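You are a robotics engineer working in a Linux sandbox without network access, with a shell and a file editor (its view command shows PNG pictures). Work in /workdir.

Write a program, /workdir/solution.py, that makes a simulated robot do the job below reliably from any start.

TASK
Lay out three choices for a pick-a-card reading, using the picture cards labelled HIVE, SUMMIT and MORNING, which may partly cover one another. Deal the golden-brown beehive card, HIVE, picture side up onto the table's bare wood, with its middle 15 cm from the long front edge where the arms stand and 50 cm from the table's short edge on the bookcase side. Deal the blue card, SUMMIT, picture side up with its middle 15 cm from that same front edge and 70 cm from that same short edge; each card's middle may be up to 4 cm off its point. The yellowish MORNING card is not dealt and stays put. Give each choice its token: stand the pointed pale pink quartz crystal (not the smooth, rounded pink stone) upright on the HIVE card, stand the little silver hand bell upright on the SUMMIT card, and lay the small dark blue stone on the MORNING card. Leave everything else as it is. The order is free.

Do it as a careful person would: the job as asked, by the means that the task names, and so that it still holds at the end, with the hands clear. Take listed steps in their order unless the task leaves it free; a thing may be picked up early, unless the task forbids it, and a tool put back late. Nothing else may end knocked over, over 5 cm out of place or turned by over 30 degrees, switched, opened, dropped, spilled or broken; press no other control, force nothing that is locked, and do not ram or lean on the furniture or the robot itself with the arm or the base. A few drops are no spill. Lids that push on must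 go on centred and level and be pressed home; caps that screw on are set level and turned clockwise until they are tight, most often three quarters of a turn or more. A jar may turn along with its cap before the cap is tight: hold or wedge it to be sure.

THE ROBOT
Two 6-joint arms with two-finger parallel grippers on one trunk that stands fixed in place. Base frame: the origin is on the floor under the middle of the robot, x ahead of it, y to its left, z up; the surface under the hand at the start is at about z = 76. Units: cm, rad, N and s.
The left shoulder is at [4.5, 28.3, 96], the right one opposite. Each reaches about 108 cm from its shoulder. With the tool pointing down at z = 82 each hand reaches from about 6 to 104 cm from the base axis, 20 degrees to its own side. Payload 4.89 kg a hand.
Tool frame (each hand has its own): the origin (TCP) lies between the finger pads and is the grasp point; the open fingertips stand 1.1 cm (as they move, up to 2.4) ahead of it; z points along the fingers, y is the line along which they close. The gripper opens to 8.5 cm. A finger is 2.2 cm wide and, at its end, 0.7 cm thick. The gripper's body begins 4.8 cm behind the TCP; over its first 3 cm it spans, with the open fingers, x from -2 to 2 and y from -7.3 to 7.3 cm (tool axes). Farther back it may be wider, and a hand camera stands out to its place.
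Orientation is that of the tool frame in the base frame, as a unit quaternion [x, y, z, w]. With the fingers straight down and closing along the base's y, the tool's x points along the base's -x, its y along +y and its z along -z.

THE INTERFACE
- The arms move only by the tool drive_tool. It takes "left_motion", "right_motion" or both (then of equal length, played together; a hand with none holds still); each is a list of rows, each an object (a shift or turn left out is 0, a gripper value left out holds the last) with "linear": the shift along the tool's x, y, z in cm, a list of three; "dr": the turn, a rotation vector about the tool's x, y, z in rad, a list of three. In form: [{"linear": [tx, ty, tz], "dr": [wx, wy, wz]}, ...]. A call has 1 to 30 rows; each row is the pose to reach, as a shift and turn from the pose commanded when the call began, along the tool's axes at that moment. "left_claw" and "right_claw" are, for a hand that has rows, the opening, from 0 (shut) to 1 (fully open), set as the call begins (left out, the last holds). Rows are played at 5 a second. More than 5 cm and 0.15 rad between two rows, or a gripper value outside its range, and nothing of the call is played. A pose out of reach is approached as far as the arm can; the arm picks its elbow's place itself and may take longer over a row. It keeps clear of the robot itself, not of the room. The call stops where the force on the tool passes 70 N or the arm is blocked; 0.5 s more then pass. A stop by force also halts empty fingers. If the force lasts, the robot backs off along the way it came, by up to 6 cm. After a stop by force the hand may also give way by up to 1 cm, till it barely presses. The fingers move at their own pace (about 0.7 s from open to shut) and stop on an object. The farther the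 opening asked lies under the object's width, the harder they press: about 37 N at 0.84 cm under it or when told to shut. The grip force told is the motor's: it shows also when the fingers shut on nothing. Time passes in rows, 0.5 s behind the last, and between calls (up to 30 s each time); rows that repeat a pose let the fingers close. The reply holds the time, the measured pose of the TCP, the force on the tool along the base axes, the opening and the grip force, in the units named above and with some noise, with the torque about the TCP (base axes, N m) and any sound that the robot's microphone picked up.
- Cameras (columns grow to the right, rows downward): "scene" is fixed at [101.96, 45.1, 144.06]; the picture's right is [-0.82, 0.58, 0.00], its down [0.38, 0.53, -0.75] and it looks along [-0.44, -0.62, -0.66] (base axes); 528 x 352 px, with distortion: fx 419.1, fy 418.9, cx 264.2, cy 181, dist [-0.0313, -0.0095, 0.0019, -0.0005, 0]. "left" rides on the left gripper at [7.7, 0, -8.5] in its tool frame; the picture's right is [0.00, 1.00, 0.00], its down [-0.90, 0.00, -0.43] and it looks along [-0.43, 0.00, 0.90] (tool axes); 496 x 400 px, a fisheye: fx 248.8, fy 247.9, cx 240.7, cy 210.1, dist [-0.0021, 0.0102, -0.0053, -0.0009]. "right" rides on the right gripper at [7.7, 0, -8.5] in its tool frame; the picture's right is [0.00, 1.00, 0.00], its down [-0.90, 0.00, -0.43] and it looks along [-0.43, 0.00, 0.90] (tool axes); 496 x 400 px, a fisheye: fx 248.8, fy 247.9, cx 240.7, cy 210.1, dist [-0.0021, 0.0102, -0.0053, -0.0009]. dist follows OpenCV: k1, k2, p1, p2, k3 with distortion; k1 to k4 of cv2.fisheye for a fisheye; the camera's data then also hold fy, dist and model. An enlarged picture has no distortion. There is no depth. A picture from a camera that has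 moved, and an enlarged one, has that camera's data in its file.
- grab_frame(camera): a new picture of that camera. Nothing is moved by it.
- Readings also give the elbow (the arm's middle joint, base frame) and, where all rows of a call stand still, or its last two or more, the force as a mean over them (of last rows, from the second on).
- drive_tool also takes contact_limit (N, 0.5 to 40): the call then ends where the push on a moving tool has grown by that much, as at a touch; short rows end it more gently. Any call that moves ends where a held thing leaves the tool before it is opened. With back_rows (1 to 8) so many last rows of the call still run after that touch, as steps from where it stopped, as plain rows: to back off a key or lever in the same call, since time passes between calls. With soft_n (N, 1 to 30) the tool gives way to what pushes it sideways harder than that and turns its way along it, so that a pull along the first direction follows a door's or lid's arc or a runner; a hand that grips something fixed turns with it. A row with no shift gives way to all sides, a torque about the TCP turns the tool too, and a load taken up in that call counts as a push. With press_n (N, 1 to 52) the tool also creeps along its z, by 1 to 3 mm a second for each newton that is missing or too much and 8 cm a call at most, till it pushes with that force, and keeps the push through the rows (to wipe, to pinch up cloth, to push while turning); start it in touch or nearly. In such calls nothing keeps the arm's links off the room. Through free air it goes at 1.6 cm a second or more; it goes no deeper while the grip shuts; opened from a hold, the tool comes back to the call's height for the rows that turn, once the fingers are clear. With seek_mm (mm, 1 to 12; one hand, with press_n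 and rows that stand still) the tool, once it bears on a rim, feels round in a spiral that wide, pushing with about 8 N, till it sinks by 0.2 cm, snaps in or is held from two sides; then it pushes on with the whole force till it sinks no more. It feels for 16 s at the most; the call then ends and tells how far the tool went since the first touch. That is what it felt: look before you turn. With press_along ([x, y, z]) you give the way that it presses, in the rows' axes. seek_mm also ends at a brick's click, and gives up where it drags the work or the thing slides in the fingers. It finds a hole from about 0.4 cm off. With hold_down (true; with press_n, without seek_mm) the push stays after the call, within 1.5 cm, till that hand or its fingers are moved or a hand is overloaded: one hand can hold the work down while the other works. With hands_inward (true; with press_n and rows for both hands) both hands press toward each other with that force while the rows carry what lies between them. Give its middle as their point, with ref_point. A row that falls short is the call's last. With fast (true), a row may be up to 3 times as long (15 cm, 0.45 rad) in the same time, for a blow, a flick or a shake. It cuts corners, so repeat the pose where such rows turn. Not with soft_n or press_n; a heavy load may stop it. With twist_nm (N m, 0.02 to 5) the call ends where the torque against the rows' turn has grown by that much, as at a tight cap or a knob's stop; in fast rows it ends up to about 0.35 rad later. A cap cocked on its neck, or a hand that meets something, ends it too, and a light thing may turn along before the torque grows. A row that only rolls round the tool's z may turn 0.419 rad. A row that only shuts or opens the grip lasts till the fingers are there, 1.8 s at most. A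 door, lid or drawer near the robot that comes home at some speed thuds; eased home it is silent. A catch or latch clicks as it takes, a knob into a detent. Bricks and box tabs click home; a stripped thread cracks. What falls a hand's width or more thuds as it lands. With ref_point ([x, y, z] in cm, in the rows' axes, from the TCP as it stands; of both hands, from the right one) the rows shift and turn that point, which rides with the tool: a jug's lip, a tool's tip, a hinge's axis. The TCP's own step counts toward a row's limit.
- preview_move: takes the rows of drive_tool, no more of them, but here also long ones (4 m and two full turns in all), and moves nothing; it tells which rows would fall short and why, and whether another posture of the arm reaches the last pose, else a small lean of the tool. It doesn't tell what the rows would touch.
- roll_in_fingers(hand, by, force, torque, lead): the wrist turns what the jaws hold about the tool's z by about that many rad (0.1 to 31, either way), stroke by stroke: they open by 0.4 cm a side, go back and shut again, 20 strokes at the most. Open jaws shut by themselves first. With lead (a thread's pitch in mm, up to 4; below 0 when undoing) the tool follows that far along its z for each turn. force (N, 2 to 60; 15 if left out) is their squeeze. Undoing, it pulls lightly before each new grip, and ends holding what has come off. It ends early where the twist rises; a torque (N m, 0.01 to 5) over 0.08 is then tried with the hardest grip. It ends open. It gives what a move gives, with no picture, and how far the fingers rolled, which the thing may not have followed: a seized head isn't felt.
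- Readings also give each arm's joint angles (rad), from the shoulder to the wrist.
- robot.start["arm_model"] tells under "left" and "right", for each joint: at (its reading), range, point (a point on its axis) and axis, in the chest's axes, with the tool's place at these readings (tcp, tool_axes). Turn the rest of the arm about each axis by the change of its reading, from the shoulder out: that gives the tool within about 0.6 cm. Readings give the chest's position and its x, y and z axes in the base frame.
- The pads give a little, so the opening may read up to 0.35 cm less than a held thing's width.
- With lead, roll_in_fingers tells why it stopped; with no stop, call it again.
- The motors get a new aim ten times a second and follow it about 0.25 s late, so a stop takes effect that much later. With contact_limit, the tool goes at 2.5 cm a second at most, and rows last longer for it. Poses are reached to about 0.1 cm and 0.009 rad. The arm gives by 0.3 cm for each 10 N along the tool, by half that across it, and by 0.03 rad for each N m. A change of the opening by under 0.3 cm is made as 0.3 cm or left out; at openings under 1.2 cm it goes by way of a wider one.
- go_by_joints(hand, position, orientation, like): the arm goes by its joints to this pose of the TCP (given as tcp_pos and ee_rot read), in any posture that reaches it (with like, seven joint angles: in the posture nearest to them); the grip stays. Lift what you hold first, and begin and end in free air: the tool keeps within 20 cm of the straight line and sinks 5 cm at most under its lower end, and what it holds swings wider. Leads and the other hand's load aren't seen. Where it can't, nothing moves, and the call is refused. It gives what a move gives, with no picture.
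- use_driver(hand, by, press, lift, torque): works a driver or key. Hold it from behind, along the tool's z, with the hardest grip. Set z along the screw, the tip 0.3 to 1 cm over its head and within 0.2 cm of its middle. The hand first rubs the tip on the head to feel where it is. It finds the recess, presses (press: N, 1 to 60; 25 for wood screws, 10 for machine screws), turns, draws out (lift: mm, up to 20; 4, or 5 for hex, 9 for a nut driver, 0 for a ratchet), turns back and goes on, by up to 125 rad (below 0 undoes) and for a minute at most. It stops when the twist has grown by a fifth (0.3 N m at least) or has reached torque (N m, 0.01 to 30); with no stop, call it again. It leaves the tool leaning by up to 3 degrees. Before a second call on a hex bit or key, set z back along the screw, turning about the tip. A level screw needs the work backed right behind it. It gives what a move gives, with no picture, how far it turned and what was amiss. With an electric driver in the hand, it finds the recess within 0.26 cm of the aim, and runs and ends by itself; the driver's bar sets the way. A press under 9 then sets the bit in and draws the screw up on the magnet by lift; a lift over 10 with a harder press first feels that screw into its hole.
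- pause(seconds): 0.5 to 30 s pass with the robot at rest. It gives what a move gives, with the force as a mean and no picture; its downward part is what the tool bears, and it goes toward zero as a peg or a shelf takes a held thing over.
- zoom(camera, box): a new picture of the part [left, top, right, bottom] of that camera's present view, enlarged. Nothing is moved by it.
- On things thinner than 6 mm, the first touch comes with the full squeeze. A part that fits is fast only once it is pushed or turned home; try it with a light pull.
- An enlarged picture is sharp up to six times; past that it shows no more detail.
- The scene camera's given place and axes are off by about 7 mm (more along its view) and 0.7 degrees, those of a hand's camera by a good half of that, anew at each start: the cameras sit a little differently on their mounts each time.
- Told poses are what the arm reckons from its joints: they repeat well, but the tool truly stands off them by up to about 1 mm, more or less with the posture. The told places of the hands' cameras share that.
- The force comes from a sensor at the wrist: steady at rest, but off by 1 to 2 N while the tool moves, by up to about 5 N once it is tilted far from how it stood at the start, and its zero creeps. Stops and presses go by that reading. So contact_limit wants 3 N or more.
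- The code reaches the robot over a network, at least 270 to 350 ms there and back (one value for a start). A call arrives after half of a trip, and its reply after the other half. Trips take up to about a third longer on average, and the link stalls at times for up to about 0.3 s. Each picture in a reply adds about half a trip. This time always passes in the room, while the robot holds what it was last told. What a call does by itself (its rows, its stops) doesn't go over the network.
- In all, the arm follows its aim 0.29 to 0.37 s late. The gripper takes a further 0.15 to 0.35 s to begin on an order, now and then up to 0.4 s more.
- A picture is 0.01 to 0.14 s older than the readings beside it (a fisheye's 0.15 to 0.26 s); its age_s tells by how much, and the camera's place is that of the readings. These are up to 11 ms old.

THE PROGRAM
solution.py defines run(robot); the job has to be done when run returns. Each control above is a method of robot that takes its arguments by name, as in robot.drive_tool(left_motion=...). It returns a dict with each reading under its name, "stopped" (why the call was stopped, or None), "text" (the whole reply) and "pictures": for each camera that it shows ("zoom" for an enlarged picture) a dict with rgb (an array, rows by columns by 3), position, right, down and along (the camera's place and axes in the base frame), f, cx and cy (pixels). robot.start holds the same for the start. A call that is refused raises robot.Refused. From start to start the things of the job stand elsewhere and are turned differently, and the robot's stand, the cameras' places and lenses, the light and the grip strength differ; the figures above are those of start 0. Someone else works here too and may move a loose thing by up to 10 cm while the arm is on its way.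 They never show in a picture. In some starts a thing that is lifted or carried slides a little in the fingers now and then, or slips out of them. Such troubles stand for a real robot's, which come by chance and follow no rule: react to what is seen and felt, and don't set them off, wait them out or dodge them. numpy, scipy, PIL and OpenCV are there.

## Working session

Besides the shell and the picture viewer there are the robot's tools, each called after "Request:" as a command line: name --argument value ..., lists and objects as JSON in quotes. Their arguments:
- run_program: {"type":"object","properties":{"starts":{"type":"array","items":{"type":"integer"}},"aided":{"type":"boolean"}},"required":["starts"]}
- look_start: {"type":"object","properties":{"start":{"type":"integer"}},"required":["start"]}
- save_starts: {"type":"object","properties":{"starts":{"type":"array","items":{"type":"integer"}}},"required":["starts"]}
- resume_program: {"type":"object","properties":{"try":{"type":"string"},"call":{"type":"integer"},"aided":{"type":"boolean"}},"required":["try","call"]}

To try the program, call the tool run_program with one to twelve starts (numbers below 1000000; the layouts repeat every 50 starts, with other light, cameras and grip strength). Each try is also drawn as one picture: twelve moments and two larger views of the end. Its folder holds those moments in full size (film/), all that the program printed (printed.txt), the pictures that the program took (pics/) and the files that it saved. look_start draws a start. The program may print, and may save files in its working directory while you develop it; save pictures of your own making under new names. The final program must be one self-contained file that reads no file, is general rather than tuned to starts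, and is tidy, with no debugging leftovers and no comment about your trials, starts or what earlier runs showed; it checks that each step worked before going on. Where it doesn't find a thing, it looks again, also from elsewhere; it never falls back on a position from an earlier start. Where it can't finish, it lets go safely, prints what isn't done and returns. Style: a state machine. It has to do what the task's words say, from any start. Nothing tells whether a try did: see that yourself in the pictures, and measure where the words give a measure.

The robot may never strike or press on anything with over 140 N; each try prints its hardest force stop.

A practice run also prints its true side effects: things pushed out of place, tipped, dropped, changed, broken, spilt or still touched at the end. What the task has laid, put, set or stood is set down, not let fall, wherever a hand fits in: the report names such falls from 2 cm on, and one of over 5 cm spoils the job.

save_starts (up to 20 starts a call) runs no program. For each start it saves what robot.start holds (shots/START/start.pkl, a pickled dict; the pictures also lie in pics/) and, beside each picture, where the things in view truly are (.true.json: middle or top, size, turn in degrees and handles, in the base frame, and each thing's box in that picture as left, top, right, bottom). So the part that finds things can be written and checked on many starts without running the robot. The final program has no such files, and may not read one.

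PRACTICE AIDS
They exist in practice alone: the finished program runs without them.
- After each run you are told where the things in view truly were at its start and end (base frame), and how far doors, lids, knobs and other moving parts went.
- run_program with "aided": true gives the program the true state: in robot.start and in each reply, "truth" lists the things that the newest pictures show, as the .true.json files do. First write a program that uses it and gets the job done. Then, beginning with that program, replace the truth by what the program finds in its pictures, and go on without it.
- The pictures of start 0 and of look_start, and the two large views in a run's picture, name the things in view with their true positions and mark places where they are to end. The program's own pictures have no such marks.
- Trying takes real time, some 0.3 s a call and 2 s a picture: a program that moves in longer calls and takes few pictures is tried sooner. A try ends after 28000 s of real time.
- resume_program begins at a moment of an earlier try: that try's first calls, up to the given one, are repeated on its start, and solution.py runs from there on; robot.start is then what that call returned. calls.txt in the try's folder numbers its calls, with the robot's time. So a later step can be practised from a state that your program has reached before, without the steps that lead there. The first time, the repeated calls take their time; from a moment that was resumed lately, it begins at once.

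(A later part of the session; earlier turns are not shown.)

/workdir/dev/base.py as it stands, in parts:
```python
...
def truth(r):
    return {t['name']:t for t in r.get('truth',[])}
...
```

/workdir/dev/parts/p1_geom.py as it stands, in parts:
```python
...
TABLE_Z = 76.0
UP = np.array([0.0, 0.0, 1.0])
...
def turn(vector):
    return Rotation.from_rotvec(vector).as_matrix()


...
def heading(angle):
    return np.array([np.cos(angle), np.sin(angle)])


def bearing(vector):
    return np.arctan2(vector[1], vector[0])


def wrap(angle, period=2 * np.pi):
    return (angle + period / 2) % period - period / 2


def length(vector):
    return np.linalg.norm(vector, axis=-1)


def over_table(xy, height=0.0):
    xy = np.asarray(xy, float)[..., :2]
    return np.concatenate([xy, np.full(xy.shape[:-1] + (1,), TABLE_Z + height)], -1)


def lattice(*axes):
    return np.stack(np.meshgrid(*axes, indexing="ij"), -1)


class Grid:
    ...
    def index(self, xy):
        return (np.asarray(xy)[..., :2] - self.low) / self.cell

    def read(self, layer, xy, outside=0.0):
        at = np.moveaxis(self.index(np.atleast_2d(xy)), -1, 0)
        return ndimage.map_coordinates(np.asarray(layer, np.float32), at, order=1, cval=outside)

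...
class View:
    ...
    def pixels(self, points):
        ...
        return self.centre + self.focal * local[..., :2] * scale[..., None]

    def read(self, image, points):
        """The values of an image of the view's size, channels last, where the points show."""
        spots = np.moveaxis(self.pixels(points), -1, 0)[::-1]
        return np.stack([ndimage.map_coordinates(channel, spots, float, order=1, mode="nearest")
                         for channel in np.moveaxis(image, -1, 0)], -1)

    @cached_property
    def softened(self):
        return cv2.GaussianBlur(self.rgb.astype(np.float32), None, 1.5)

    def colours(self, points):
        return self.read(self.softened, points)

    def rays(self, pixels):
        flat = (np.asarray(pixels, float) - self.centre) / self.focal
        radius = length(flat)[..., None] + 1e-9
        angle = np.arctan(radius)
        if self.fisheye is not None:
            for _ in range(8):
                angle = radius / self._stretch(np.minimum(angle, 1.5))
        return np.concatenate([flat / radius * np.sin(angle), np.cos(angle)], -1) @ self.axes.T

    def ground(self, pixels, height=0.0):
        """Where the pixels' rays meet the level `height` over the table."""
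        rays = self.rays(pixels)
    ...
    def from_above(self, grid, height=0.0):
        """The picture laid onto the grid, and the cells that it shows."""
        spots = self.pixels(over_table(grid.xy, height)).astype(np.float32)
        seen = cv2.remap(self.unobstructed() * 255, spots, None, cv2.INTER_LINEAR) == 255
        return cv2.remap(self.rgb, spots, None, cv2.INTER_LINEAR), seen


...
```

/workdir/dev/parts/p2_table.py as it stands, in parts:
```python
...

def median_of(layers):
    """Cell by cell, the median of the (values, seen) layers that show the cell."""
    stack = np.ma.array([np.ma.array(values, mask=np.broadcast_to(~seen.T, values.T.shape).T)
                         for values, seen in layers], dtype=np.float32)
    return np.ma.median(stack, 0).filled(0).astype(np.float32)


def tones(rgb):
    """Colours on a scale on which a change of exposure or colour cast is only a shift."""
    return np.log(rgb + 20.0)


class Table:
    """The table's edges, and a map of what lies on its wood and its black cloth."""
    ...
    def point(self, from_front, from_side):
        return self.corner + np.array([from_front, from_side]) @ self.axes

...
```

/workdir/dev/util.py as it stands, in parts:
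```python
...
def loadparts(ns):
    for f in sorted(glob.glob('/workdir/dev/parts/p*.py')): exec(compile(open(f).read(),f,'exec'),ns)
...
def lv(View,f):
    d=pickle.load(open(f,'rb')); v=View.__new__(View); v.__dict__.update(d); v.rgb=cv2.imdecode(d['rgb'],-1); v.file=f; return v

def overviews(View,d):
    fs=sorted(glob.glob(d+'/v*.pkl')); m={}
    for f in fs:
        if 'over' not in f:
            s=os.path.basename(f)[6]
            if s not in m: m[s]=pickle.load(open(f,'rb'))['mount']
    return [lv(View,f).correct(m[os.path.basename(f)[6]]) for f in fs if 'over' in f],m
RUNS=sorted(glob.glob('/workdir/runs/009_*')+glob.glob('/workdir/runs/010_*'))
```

View /workdir/dev/out/a.png

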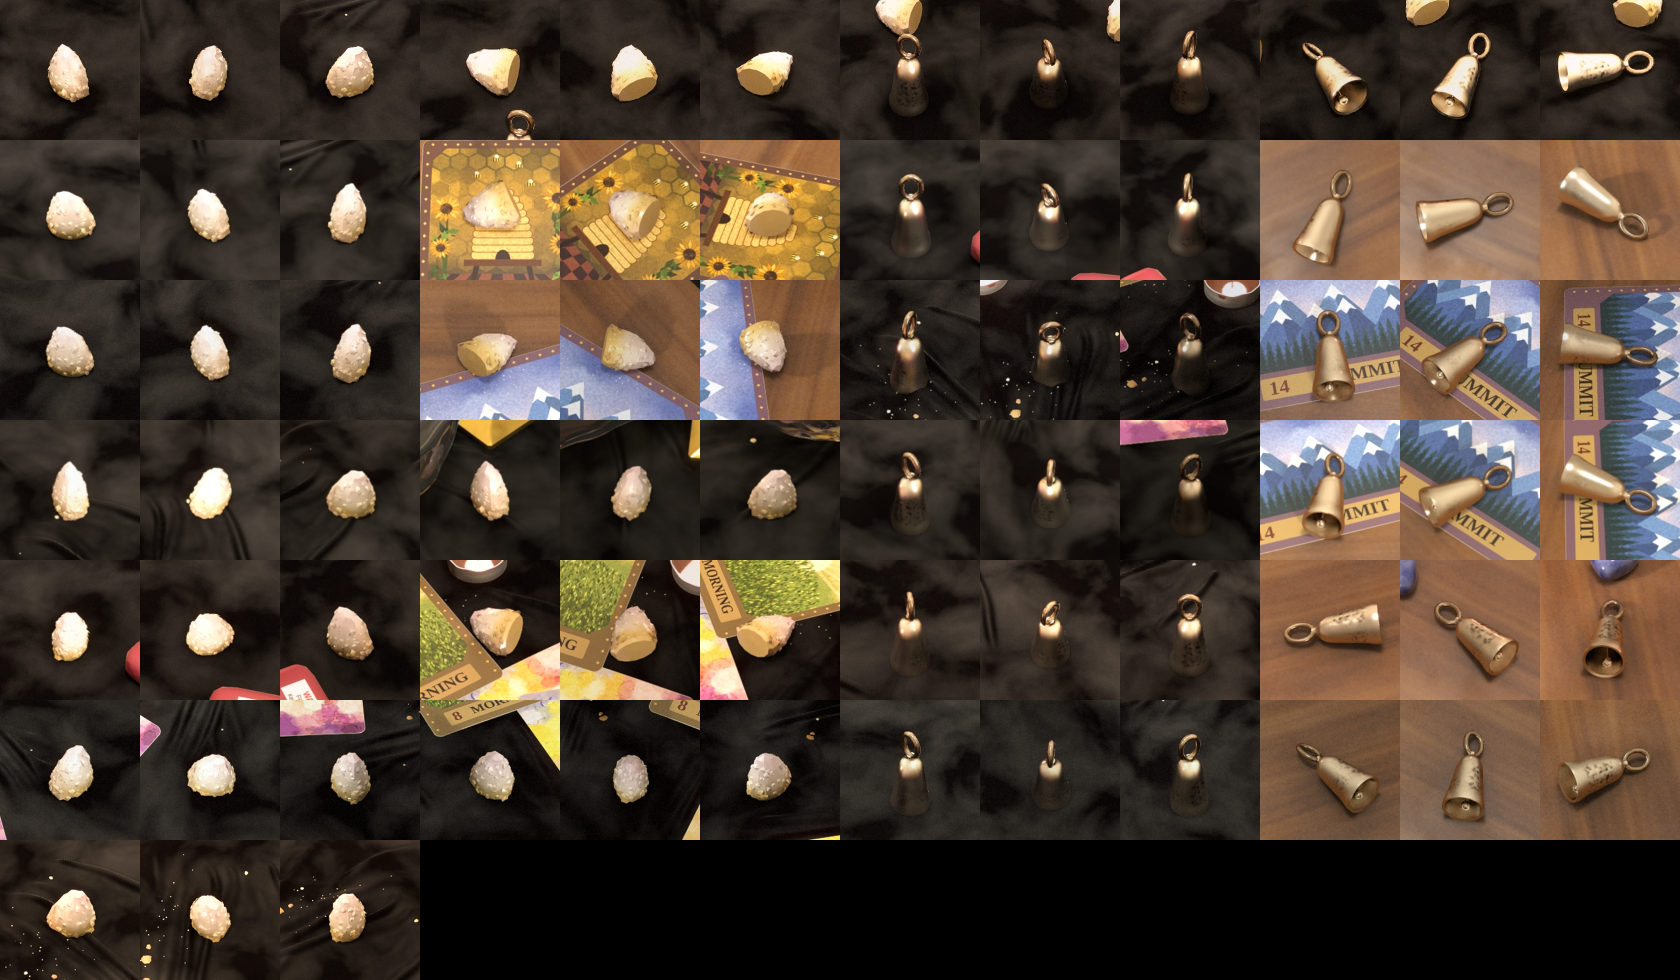

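```bash
cd /workdir/dev && cat > parts/p4_tokens.py <<'E'

# ---------------------------------------------------------------- the tokens

BRIGHT, BLUE = (0.3, 0.3, 0.4), (-0.7, -0.3, 1.0)  # weights of the red, green and blue tones
LYING_TILT = 1.72
ROUND = heading(np.arange(24) * np.pi / 12).T


@dataclass(frozen=True)
class Kind:
    name: str
    card: str
    sections: tuple  # of its body: height, half length, half width
    grip_height: float
    tone: tuple  # the colour by which it stands out ...
    spot: tuple  # ... and the height and width of the part that does
    stands: bool = True
    ring: tuple = ()  # height and radius of a ring on top


STONE = Kind("blue stone", "MORNING", ((0, 0.9, 0.7), (0.5, 1.5, 1.2), (0.9, 1.6, 1.3), (1.4, 1.2, 0.95), (1.7, 0.5, 0.4)),
             0.85, BLUE, (0.9, 2.5), stands=False)
CRYSTAL = Kind("quartz crystal", "HIVE", ((0, 1.05, 0.8), (0.6, 1.35, 1.0), (1.6, 1.15, 0.8), (2.9, 0.5, 0.15)),
               1.1, BRIGHT, (1.5, 2.2))
BELL = Kind("hand bell", "SUMMIT", ((0, 1.15, 1.15), (2.9, 0.72, 0.72), (3.4, 0.55, 0.55), (3.7, 0.2, 0.2)),
            2.0, BRIGHT, (3.5, 1.0), ring=(4.65, 0.72))


@dataclass
class Token:
    kind: Kind
    xy: np.ndarray  # of the point where it is gripped
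    yaw: float  # of the way in which its body is longest across, or of its ring
    lying: bool

    @property
    def axes(self):
        return turn(self.yaw * UP) @ turn([LYING_TILT * self.lying, 0, 0])

    @property
    def height(self):
        """Of the point where it is gripped."""
        heights, _, widths = np.transpose(self.kind.sections)
        return np.interp(self.kind.grip_height, heights, widths) if self.lying else self.kind.grip_height

    def outline(self, margin=0.0):
        return self.xy + ROUND * ((3.0 if self.lying else 1.6) + margin)

    def _placed(self, points):
        return over_table(self.xy, self.height) + (points - self.kind.grip_height * UP) @ self.axes.T

    def contours(self, view):
        """The closed lines along which the view should show the token's edges."""
        body = self._placed(np.vstack([np.insert(ROUND * halves, 2, height, 1)
                                       for height, *halves in self.kind.sections]))
        spots = view.pixels(body)
        hull = cv2.convexHull(spots.astype(np.float32), returnPoints=False).ravel()
        hull = np.append(hull, hull[0])
        along = np.append(0, np.cumsum(length(np.diff(spots[hull], axis=0))))
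        even = np.linspace(0, along[-1], 36, endpoint=False)
        yield np.transpose([np.interp(even, along, values) for values in body[hull].T])
        if self.kind.ring:
            height, radius = self.kind.ring
            yield self._placed(np.insert(ROUND * radius, 1, 0, 1) + height * UP)

    def support(self, views, shifts=((0.0, 0.0),)):
        """How well the views' edges follow the token's contours, for each shift of it."""
        shifts = np.insert(shifts, 2, 0, 1)[:, None]
        scores = []
        for view in views:
            agreement = []
            for line in self.contours(view):
                spots = view.pixels(line)
                slope = bearing((np.roll(spots, 1, 0) - np.roll(spots, -1, 0)).T)
                agreement.append(-(view.read(view.edges, line + shifts) * heading(2 * slope).T).sum(-1))
            scores.append(np.hstack(agreement).mean(1))
        return np.mean(scores, 0) - 0.5 * np.std(scores, 0)

    def contrast(self, views):
        """By how much the token's own tone exceeds that of its surroundings."""
        height, width = self.kind.spot
        middle = self._placed(height * UP)
        inner, outer = ([np.median(tones(view.colours(middle + radius * ROUND @ view.axes[:, :2].T)) @ self.kind.tone)
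                         for view in views] for radius in (width / 4, 3.0))
        return np.median(np.subtract(inner, outer))

    def fitted(self, views):
        def changed(change):
            return Token(self.kind, self.xy + change[:2], self.yaw + change[2], self.lying)

        simplex = np.vstack([np.zeros(3), np.diag([0.15, 0.15, 0.2])])
        return changed(minimize(lambda change: -changed(change).support(views)[0], simplex[0], method="Nelder-Mead",
                                options={"initial_simplex": simplex, "xatol": 0.02, "fatol": 0.005}).x)


def best_token(kind, views, near, reach):
    """The pose, upright or lying within `reach` of a place, that the enlarged views support best."""
    shifts = lattice(*[np.arange(-reach, reach, 0.2)] * 2).reshape(-1, 2)
    shifts = shifts[length(shifts) < reach]
    poses = [(yaw, False) for yaw in np.arange(6) * np.pi / 6]
    poses += [(yaw, True) for yaw in np.arange(32) * np.pi / 16 if kind.stands]
    found = []
    for yaw, lying in poses:
        support = Token(kind, near, yaw, lying).support(views, shifts)
        found.append((support.max(), Token(kind, near + shifts[support.argmax()], yaw, lying)))
    found.sort(key=lambda item: -item[0])
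    return max((token.fitted(views) for _, token in found[:5]), key=lambda token: token.support(views)[0])


def token_guesses(kind, views, table):
    """The places where the wide views agree on a spot like the token's, the plainest first."""
    grid, (height, width) = table.grid, kind.spot
    disc = cv2.getStructuringElement(cv2.MORPH_ELLIPSE, (int(1.8 * width / grid.cell) | 1,) * 2)
    layers = []
    for view in views:
        image, seen = view.from_above(grid, height)
        layers.append((cv2.morphologyEx(tones(image) @ kind.tone, cv2.MORPH_TOPHAT, disc), seen))
    spots = median_of(layers)
    spots = (cv2.GaussianBlur(spots, None, 0.25 * width / grid.cell)
             - 2 * cv2.GaussianBlur(spots, None, 3 / grid.cell)) * table.top
    peaks = (spots == ndimage.maximum_filter(spots, int(5 / grid.cell))) & (spots > 0.05)
    return grid.xy[peaks][np.argsort(-spots[peaks])]

E
python - <<'E'
p='parts/p1_geom.py'; s=open(p).read()
s=s.replace('''    def colours(self, points):''','''    @cached_property
    def edges(self):
        """The colour gradient at twice its angle, as strong as it stands out from those around it."""
        blur = max(1.0, self.focal[0] / 800)
        down, right = np.gradient(cv2.GaussianBlur(tones(self.rgb), None, blur), axis=(0, 1))
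        doubled = cv2.GaussianBlur(np.stack([right ** 2 - down ** 2, 2 * right * down], -1).sum(2), None, blur)
        strength = np.sqrt(length(doubled)) + 1e-9
        usual = cv2.GaussianBlur(strength, None, 8 * blur) + 0.01 / blur
        return 2 * doubled / (strength * (strength + 2 * usual))[..., None]

    def colours(self, points):''')
open(p,'w').write(s)
E
cat >> util.py <<'E'
def toksets(View):
    "list of (run, truth name, views)"
    S=[]
    for d in RUNS:
        fs=sorted(glob.glob(d+'/v*re_*.pkl'))
        for i in range(0,len(fs)-2,3):
            S.append((d[-8:],{'stone':'blue stone','crystal':'quartz crystal','bell':'hand bell'}[fs[i].split('_')[-1][:-4]],[lv(View,f) for f in fs[i:i+3]]))
    return S
E
cat > t7.py <<'E'
from util import *; loadparts(globals()); import time
KINDS={k.name:k for k in (STONE,CRYSTAL,BELL)}
from multiprocessing import Pool
S=sorted(toksets(View),key=lambda s:s[1])
def one(i):
    d,n,U=S[i]; t=U[-1].truth[n]; c=np.array(t['centre']); k=KINDS[n]
    T=best_token(k,U,U[0].args[0][:2],4.5); mid=T._placed(UP*t['size'][2]/2)
    oth=[best_token(o,U,c[:2],1.5) for o in KINDS.values() if o!=k]
    return f"{d[-3:]} {n[:4]} tilt {t['tilt']:3} {int(T.lying)} e {length((mid-c)[:2]):.2f} yaw {np.degrees(wrap(T.yaw-np.radians(t['yaw']),np.pi)):4.0f} s {T.support(U)[0]:.2f} c {T.contrast(U):.2f} | "+' '.join(f'{o.support(U)[0]:.2f}' for o in oth)
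for s in Pool(2).map(one,range(len(S))): print(s)
E
time python t7.py
```

```text
rt4 blue tilt   0 0 e 0.14 yaw   -1 s 0.67 c 0.68 | 0.71 0.30
109 blue tilt   0 0 e 0.20 yaw  -21 s 0.77 c 0.76 | 0.74 0.35
t55 blue tilt   0 0 e 0.08 yaw  -10 s 0.75 c 0.65 | 0.69 0.29
t56 blue tilt   0 0 e 0.08 yaw   19 s 0.67 c 0.74 | 0.67 0.30
t64 blue tilt   0 0 e 0.11 yaw  -21 s 0.75 c 0.77 | 0.75 0.32
t67 blue tilt   0 0 e 0.11 yaw  -22 s 0.67 c 0.73 | 0.64 0.27
t75 blue tilt   0 0 e 0.05 yaw   13 s 0.66 c 0.71 | 0.64 0.32
rt4 hand tilt   0 0 e 0.10 yaw  -43 s 0.57 c 1.47 | 0.33 0.38
rt4 hand tilt  98 1 e 0.17 yaw   24 s 0.70 c 1.40 | 0.25 0.30
109 hand tilt   0 0 e 0.19 yaw  -38 s 0.60 c 1.36 | 0.25 0.34
109 hand tilt  98 1 e 0.18 yaw   21 s 0.71 c 0.12 | 0.33 0.38
t55 hand tilt   0 0 e 0.20 yaw  -34 s 0.45 c 1.29 | 0.25 0.32
t55 hand tilt  98 1 e 0.05 yaw    6 s 0.64 c 0.08 | 0.22 0.29
t56 hand tilt   0 0 e 0.10 yaw  -32 s 0.54 c 1.28 | 0.25 0.30
t56 hand tilt  98 1 e 0.05 yaw   23 s 0.59 c -0.01 | 0.22 0.27
t64 hand tilt   0 0 e 0.15 yaw  -36 s 0.44 c 1.13 | 0.17 0.23
t64 hand tilt  98 1 e 0.11 yaw    6 s 0.68 c 0.09 | 0.32 0.37
t67 hand tilt   0 0 e 0.07 yaw  -44 s 0.53 c 1.31 | 0.28 0.32
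t67 hand tilt  98 1 e 0.04 yaw   23 s 0.56 c 0.23 | 0.24 0.31
rt4 quar tilt   0 0 e 0.25 yaw    1 s 0.82 c 1.46 | 0.58 0.29
rt4 quar tilt  99 1 e 0.15 yaw  -10 s 0.81 c 1.49 | 0.72 0.37
109 quar tilt   0 0 e 0.11 yaw   -6 s 0.79 c 1.41 | 0.60 0.36
109 quar tilt 108 1 e 0.06 yaw  -14 s 0.66 c 0.51 | 0.57 0.27
t55 quar tilt   0 0 e 0.15 yaw   -8 s 0.78 c 1.42 | 0.60 0.32
t55 quar tilt 101 1 e 0.10 yaw   -4 s 0.87 c 0.61 | 0.64 0.35
t56 quar tilt   0 0 e 0.23 yaw   12 s 0.82 c 1.49 | 0.59 0.30
t56 quar tilt   0 0 e 0.35 yaw    4 s 0.80 c 1.54 | 0.55 0.29
t64 quar tilt   0 0 e 0.04 yaw   -1 s 0.89 c 1.54 | 0.68 0.34
t64 quar tilt  99 1 e 0.21 yaw   -3 s 0.75 c 0.53 | 0.67 0.32
t67 quar tilt   0 0 e 0.16 yaw    5 s 0.86 c 1.64 | 0.68 0.37
t67 quar tilt   0 0 e 0.23 yaw   -5 s 0.91 c 1.55 | 0.66 0.29
t75 quar tilt   0 0 e 0.15 yaw    7 s 0.87 c 1.52 | 0.54 0.33
real	0m40.542s
user	1m18.353s
sys	0m0.696s
```

```bash
cd /workdir/dev && cat > t8.py <<'E'
from util import *; loadparts(globals()); import time
from dataclasses import replace
S=toksets(View)
for k in (BELL,CRYSTAL,STONE):
    D=[(U,best_token(k,U,np.array(U[-1].truth[n]['centre'][:2]),1.5)) for d,n,U in S if n==k.name]
    for it in range(2):
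        sec=np.array(k.sections,float)
        def mk(p):
            s=sec+p[:sec.size].reshape(sec.shape); s[0,0]=0
            if k.ring: s[:,2]=s[:,1]
            return replace(k,sections=tuple(map(tuple,s)),ring=tuple(np.add(k.ring,p[-2:])) if k.ring else ())
        f=lambda p:-np.mean([replace(T,kind=mk(p)).support(U)[0] for U,T in D])+0.02*(p@p)
        p=np.zeros(sec.size+2); b=f(p); b0=b
        for st in (0.1,0.1,0.05,0.05):
            for i in range(len(p)):
                for sg in (st,-st):
                    q=p.copy(); q[i]+=sg; c=f(q)
                    if c<b-1e-4: p,b=q,c; break
        k=mk(p); D=[(U,replace(T,kind=k).fitted(U)) for U,T in D]
    print(k.name,np.round(k.sections,2).tolist(),np.round(k.ring,2),np.round([T.support(U)[0] for U,T in D],2))
for d in RUNS:
    V,m=overviews(View,d); T=Table(V); s=d[-4:]
    for k in (STONE,CRYSTAL,BELL):
        G=token_guesses(k,V,T); G=G[length(G-[4.5,-28.3])<97]; e=length(G-V[-1].truth[k.name]['centre'][:2]); o=T.point(15,70)-[50.5,0]
        s+=f' {k.name[:4]} #{e.argmin()}/{len(G)} {e.min():.1f} {(G[:e.argmin()][:4]-o).round().astype(int).tolist()}'
    print(s)
E
time python t8.py
```

```text
hand bell [[0.0, 1.15, 1.15], [3.1, 0.72, 0.72], [3.3, 0.55, 0.55], [3.5, 0.1, 0.1]] [4.65 0.67] [0.59 0.74 0.59 0.74 0.43 0.66 0.56 0.61 0.44 0.71 0.56 0.61]
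quartz crystal [[0.0, 1.2, 0.85], [0.55, 1.45, 1.05], [1.75, 1.15, 0.9], [2.95, 0.5, 0.25]] [] [1.03 0.97 1.02 0.62 0.99 0.79 1.   0.97 1.04 0.86 1.03 1.03 0.92]
blue stone [[0.0, 0.9, 0.7], [0.1, 1.6, 1.35], [1.05, 1.55, 1.3], [1.55, 1.25, 1.0], [1.7, 0.5, 0.4]] [] [0.84 0.83 0.81 0.86 0.81 0.81 0.88]
art4 blue #0/12 0.0 [] quar #0/31 0.2 [] hand #0/40 0.3 []
t109 blue #0/14 0.2 [] quar #0/35 0.1 [] hand #2/43 0.5 [[63, -68], [94, -59]]
rt55 blue #0/10 0.2 [] quar #0/30 0.3 [] hand #2/40 0.3 [[64, -67], [94, -58]]
rt56 blue #0/13 0.1 [] quar #0/33 0.2 [] hand #1/29 0.1 [[94, -58]]
rt64 blue #0/8 0.3 [] quar #0/20 0.1 [] hand #0/18 0.2 []
rt67 blue #0/7 0.1 [] quar #0/18 0.3 [] hand #0/22 0.4 []
rt75 blue #0/10 0.1 [] quar #0/20 0.1 [] hand #0/18 0.3 []
real	1m40.054s
user	1m33.337s
sys	0m7.066s
```

```bash
cd /workdir/dev && python - <<'E'
import re
p='parts/p4_tokens.py'; s=open(p).read()
a=s.index('STONE = Kind'); b=s.index('\n\n@dataclass\nclass Token')
s=s[:a]+'''STONE = Kind("blue stone", "MORNING", ((0.1, 1.55, 1.3), (1.05, 1.55, 1.3), (1.55, 1.25, 1.0), (1.7, 0.5, 0.4)),
             0.85, BLUE, (0.9, 2.5), stands=False)
CRYSTAL = Kind("quartz crystal", "HIVE", ((0, 1.2, 0.85), (0.55, 1.45, 1.05), (1.75, 1.15, 0.9), (2.95, 0.5, 0.25)),
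               1.1, BRIGHT, (1.5, 2.2))
BELL = Kind("hand bell", "SUMMIT", ((0, 1.15, 1.15), (3.1, 0.72, 0.72), (3.3, 0.55, 0.55), (3.5, 0.1, 0.1)),
            2.0, BRIGHT, (3.4, 1.0), ring=(4.65, 0.67))
'''+s[b:]
s=s.replace("spots = median_of(layers)","spots = merged(layers, 0.25)")
open(p,'w').write(s)
p='parts/p2_table.py'; s=open(p).read()
a=s.index('def median_of'); b=s.index('def tones')
s=s[:a]+'''def merged(layers, rank=0.5):
    """Cell by cell, the median (or another rank) of the (values, seen) layers that show the cell."""
    stack = np.sort([np.where(seen.T, values.T, np.nan).T.astype(np.float32) for values, seen in layers], 0)
    chosen = (rank * (np.isfinite(stack).sum(0, keepdims=True) - 1)).astype(int)
    return np.nan_to_num(np.take_along_axis(stack, chosen, 0)[0])


'''+s[b:]
open(p,'w').write(s.replace('median_of','merged'))
p='parts/p3_cards.py'; s=open(p).read(); open(p,'w').write(s.replace('median_of','merged'))
p='parts/p1_geom.py'; s=open(p).read()
s=s.replace("blur = max(1.0, self.focal[0] / 800)","blur = max(1.0, 0.065 * self.focal[0] * self.axes[2, 2] / (TABLE_Z - self.place[2]))")
open(p,'w').write(s)
E
cat > t9.py <<'E'
from util import *; loadparts(globals()); import time
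KINDS={k.name:k for k in (STONE,CRYSTAL,BELL)}
from multiprocessing import Pool
def hue(T,U):
    m=over_table(T.xy,T.height); c=np.median([np.median(tones(v.colours(m+.5*ROUND@v.axes[:,:2].T)),0) for v in U],0); return (np.array([c[0]-c[1],c[2]-c[1]])*100).round().astype(int).tolist()
S=toksets(View)
for k in KINDS.values():
    D=[(U,best_token(k,U,np.array(U[-1].truth[n]['centre'][:2]),.7)) for d,n,U in S if n==k.name]
    print(k.name,*[f'{T.support(U)[0]:.2f}{hue(T,U)}' for U,T in D])
def one(a):
    d,i=a; U=[lv(View,f) for f in sorted(glob.glob(d+'/v*le_*.pkl'))[i:i+3]]; o=np.array(U[0].truth['bare table edge']['top'][:2])-[48.5,0]; t=time.time()
    R=[best_token(k,U,U[0].args[0][:2],11) for k in KINDS.values()]
    return ' | '.join(f'{T.support(U)[0]:.2f} {int(T.lying)} {(T.xy-o).round()} {hue(T,U)}' for T in R)+f' {time.time()-t:.0f}s'
for s in Pool(2).map(one,[(d,i) for i in (12,9,6) for d in RUNS[:4 if i==12 else 1]]): print(s)
E
time python t9.py
```

```text
blue stone 0.84[4, 20] 0.85[-1, 23] 0.83[-1, 23] 0.84[1, 23] 0.83[4, 21] 0.80[-3, 25] 0.87[6, 17]
quartz crystal 1.07[12, -13] 0.99[5, -28] 1.04[11, -15] 0.65[17, -39] 1.02[13, -14] 0.82[17, -27] 1.04[4, -10] 1.02[13, -13] 1.05[3, -10] 0.88[25, -46] 1.05[6, -11] 1.05[9, -7] 0.94[17, -21]
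hand bell 0.59[22, -21] 0.74[7, -19] 0.58[20, -15] 0.74[14, -18] 0.47[27, -22] 0.66[13, -21] 0.55[22, -24] 0.60[16, -25] 0.44[19, -23] 0.72[20, -26] 0.55[15, -20] 0.60[13, -22]
0.65 0 [87. 15.] [5, -36] | 0.55 0 [87. 15.] [5, -35] | 0.33 1 [95.  5.] [20, -7] 19s
0.65 0 [87. 15.] [1, -29] | 0.55 0 [87. 15.] [1, -30] | 0.31 1 [90. -4.] [18, -12] 18s
0.69 0 [87. 15.] [-1, -30] | 0.57 0 [87. 15.] [-1, -30] | 0.36 1 [95.  5.] [15, -10] 18s
0.66 0 [87. 15.] [-1, -31] | 0.55 0 [87. 15.] [-1, -31] | 0.34 1 [95.  5.] [15, -7] 18s
0.30 0 [51. 17.] [5, 6] | 0.33 1 [53. 27.] [26, -53] | 0.39 1 [45. 28.] [23, -43] 18s
0.38 0 [50. 10.] [-7, 16] | 0.40 1 [51.  8.] [-6, 8] | 0.33 1 [47. 12.] [26, -46] 18s
real	1m17.113s
user	2m6.822s
sys	0m1.229s
```

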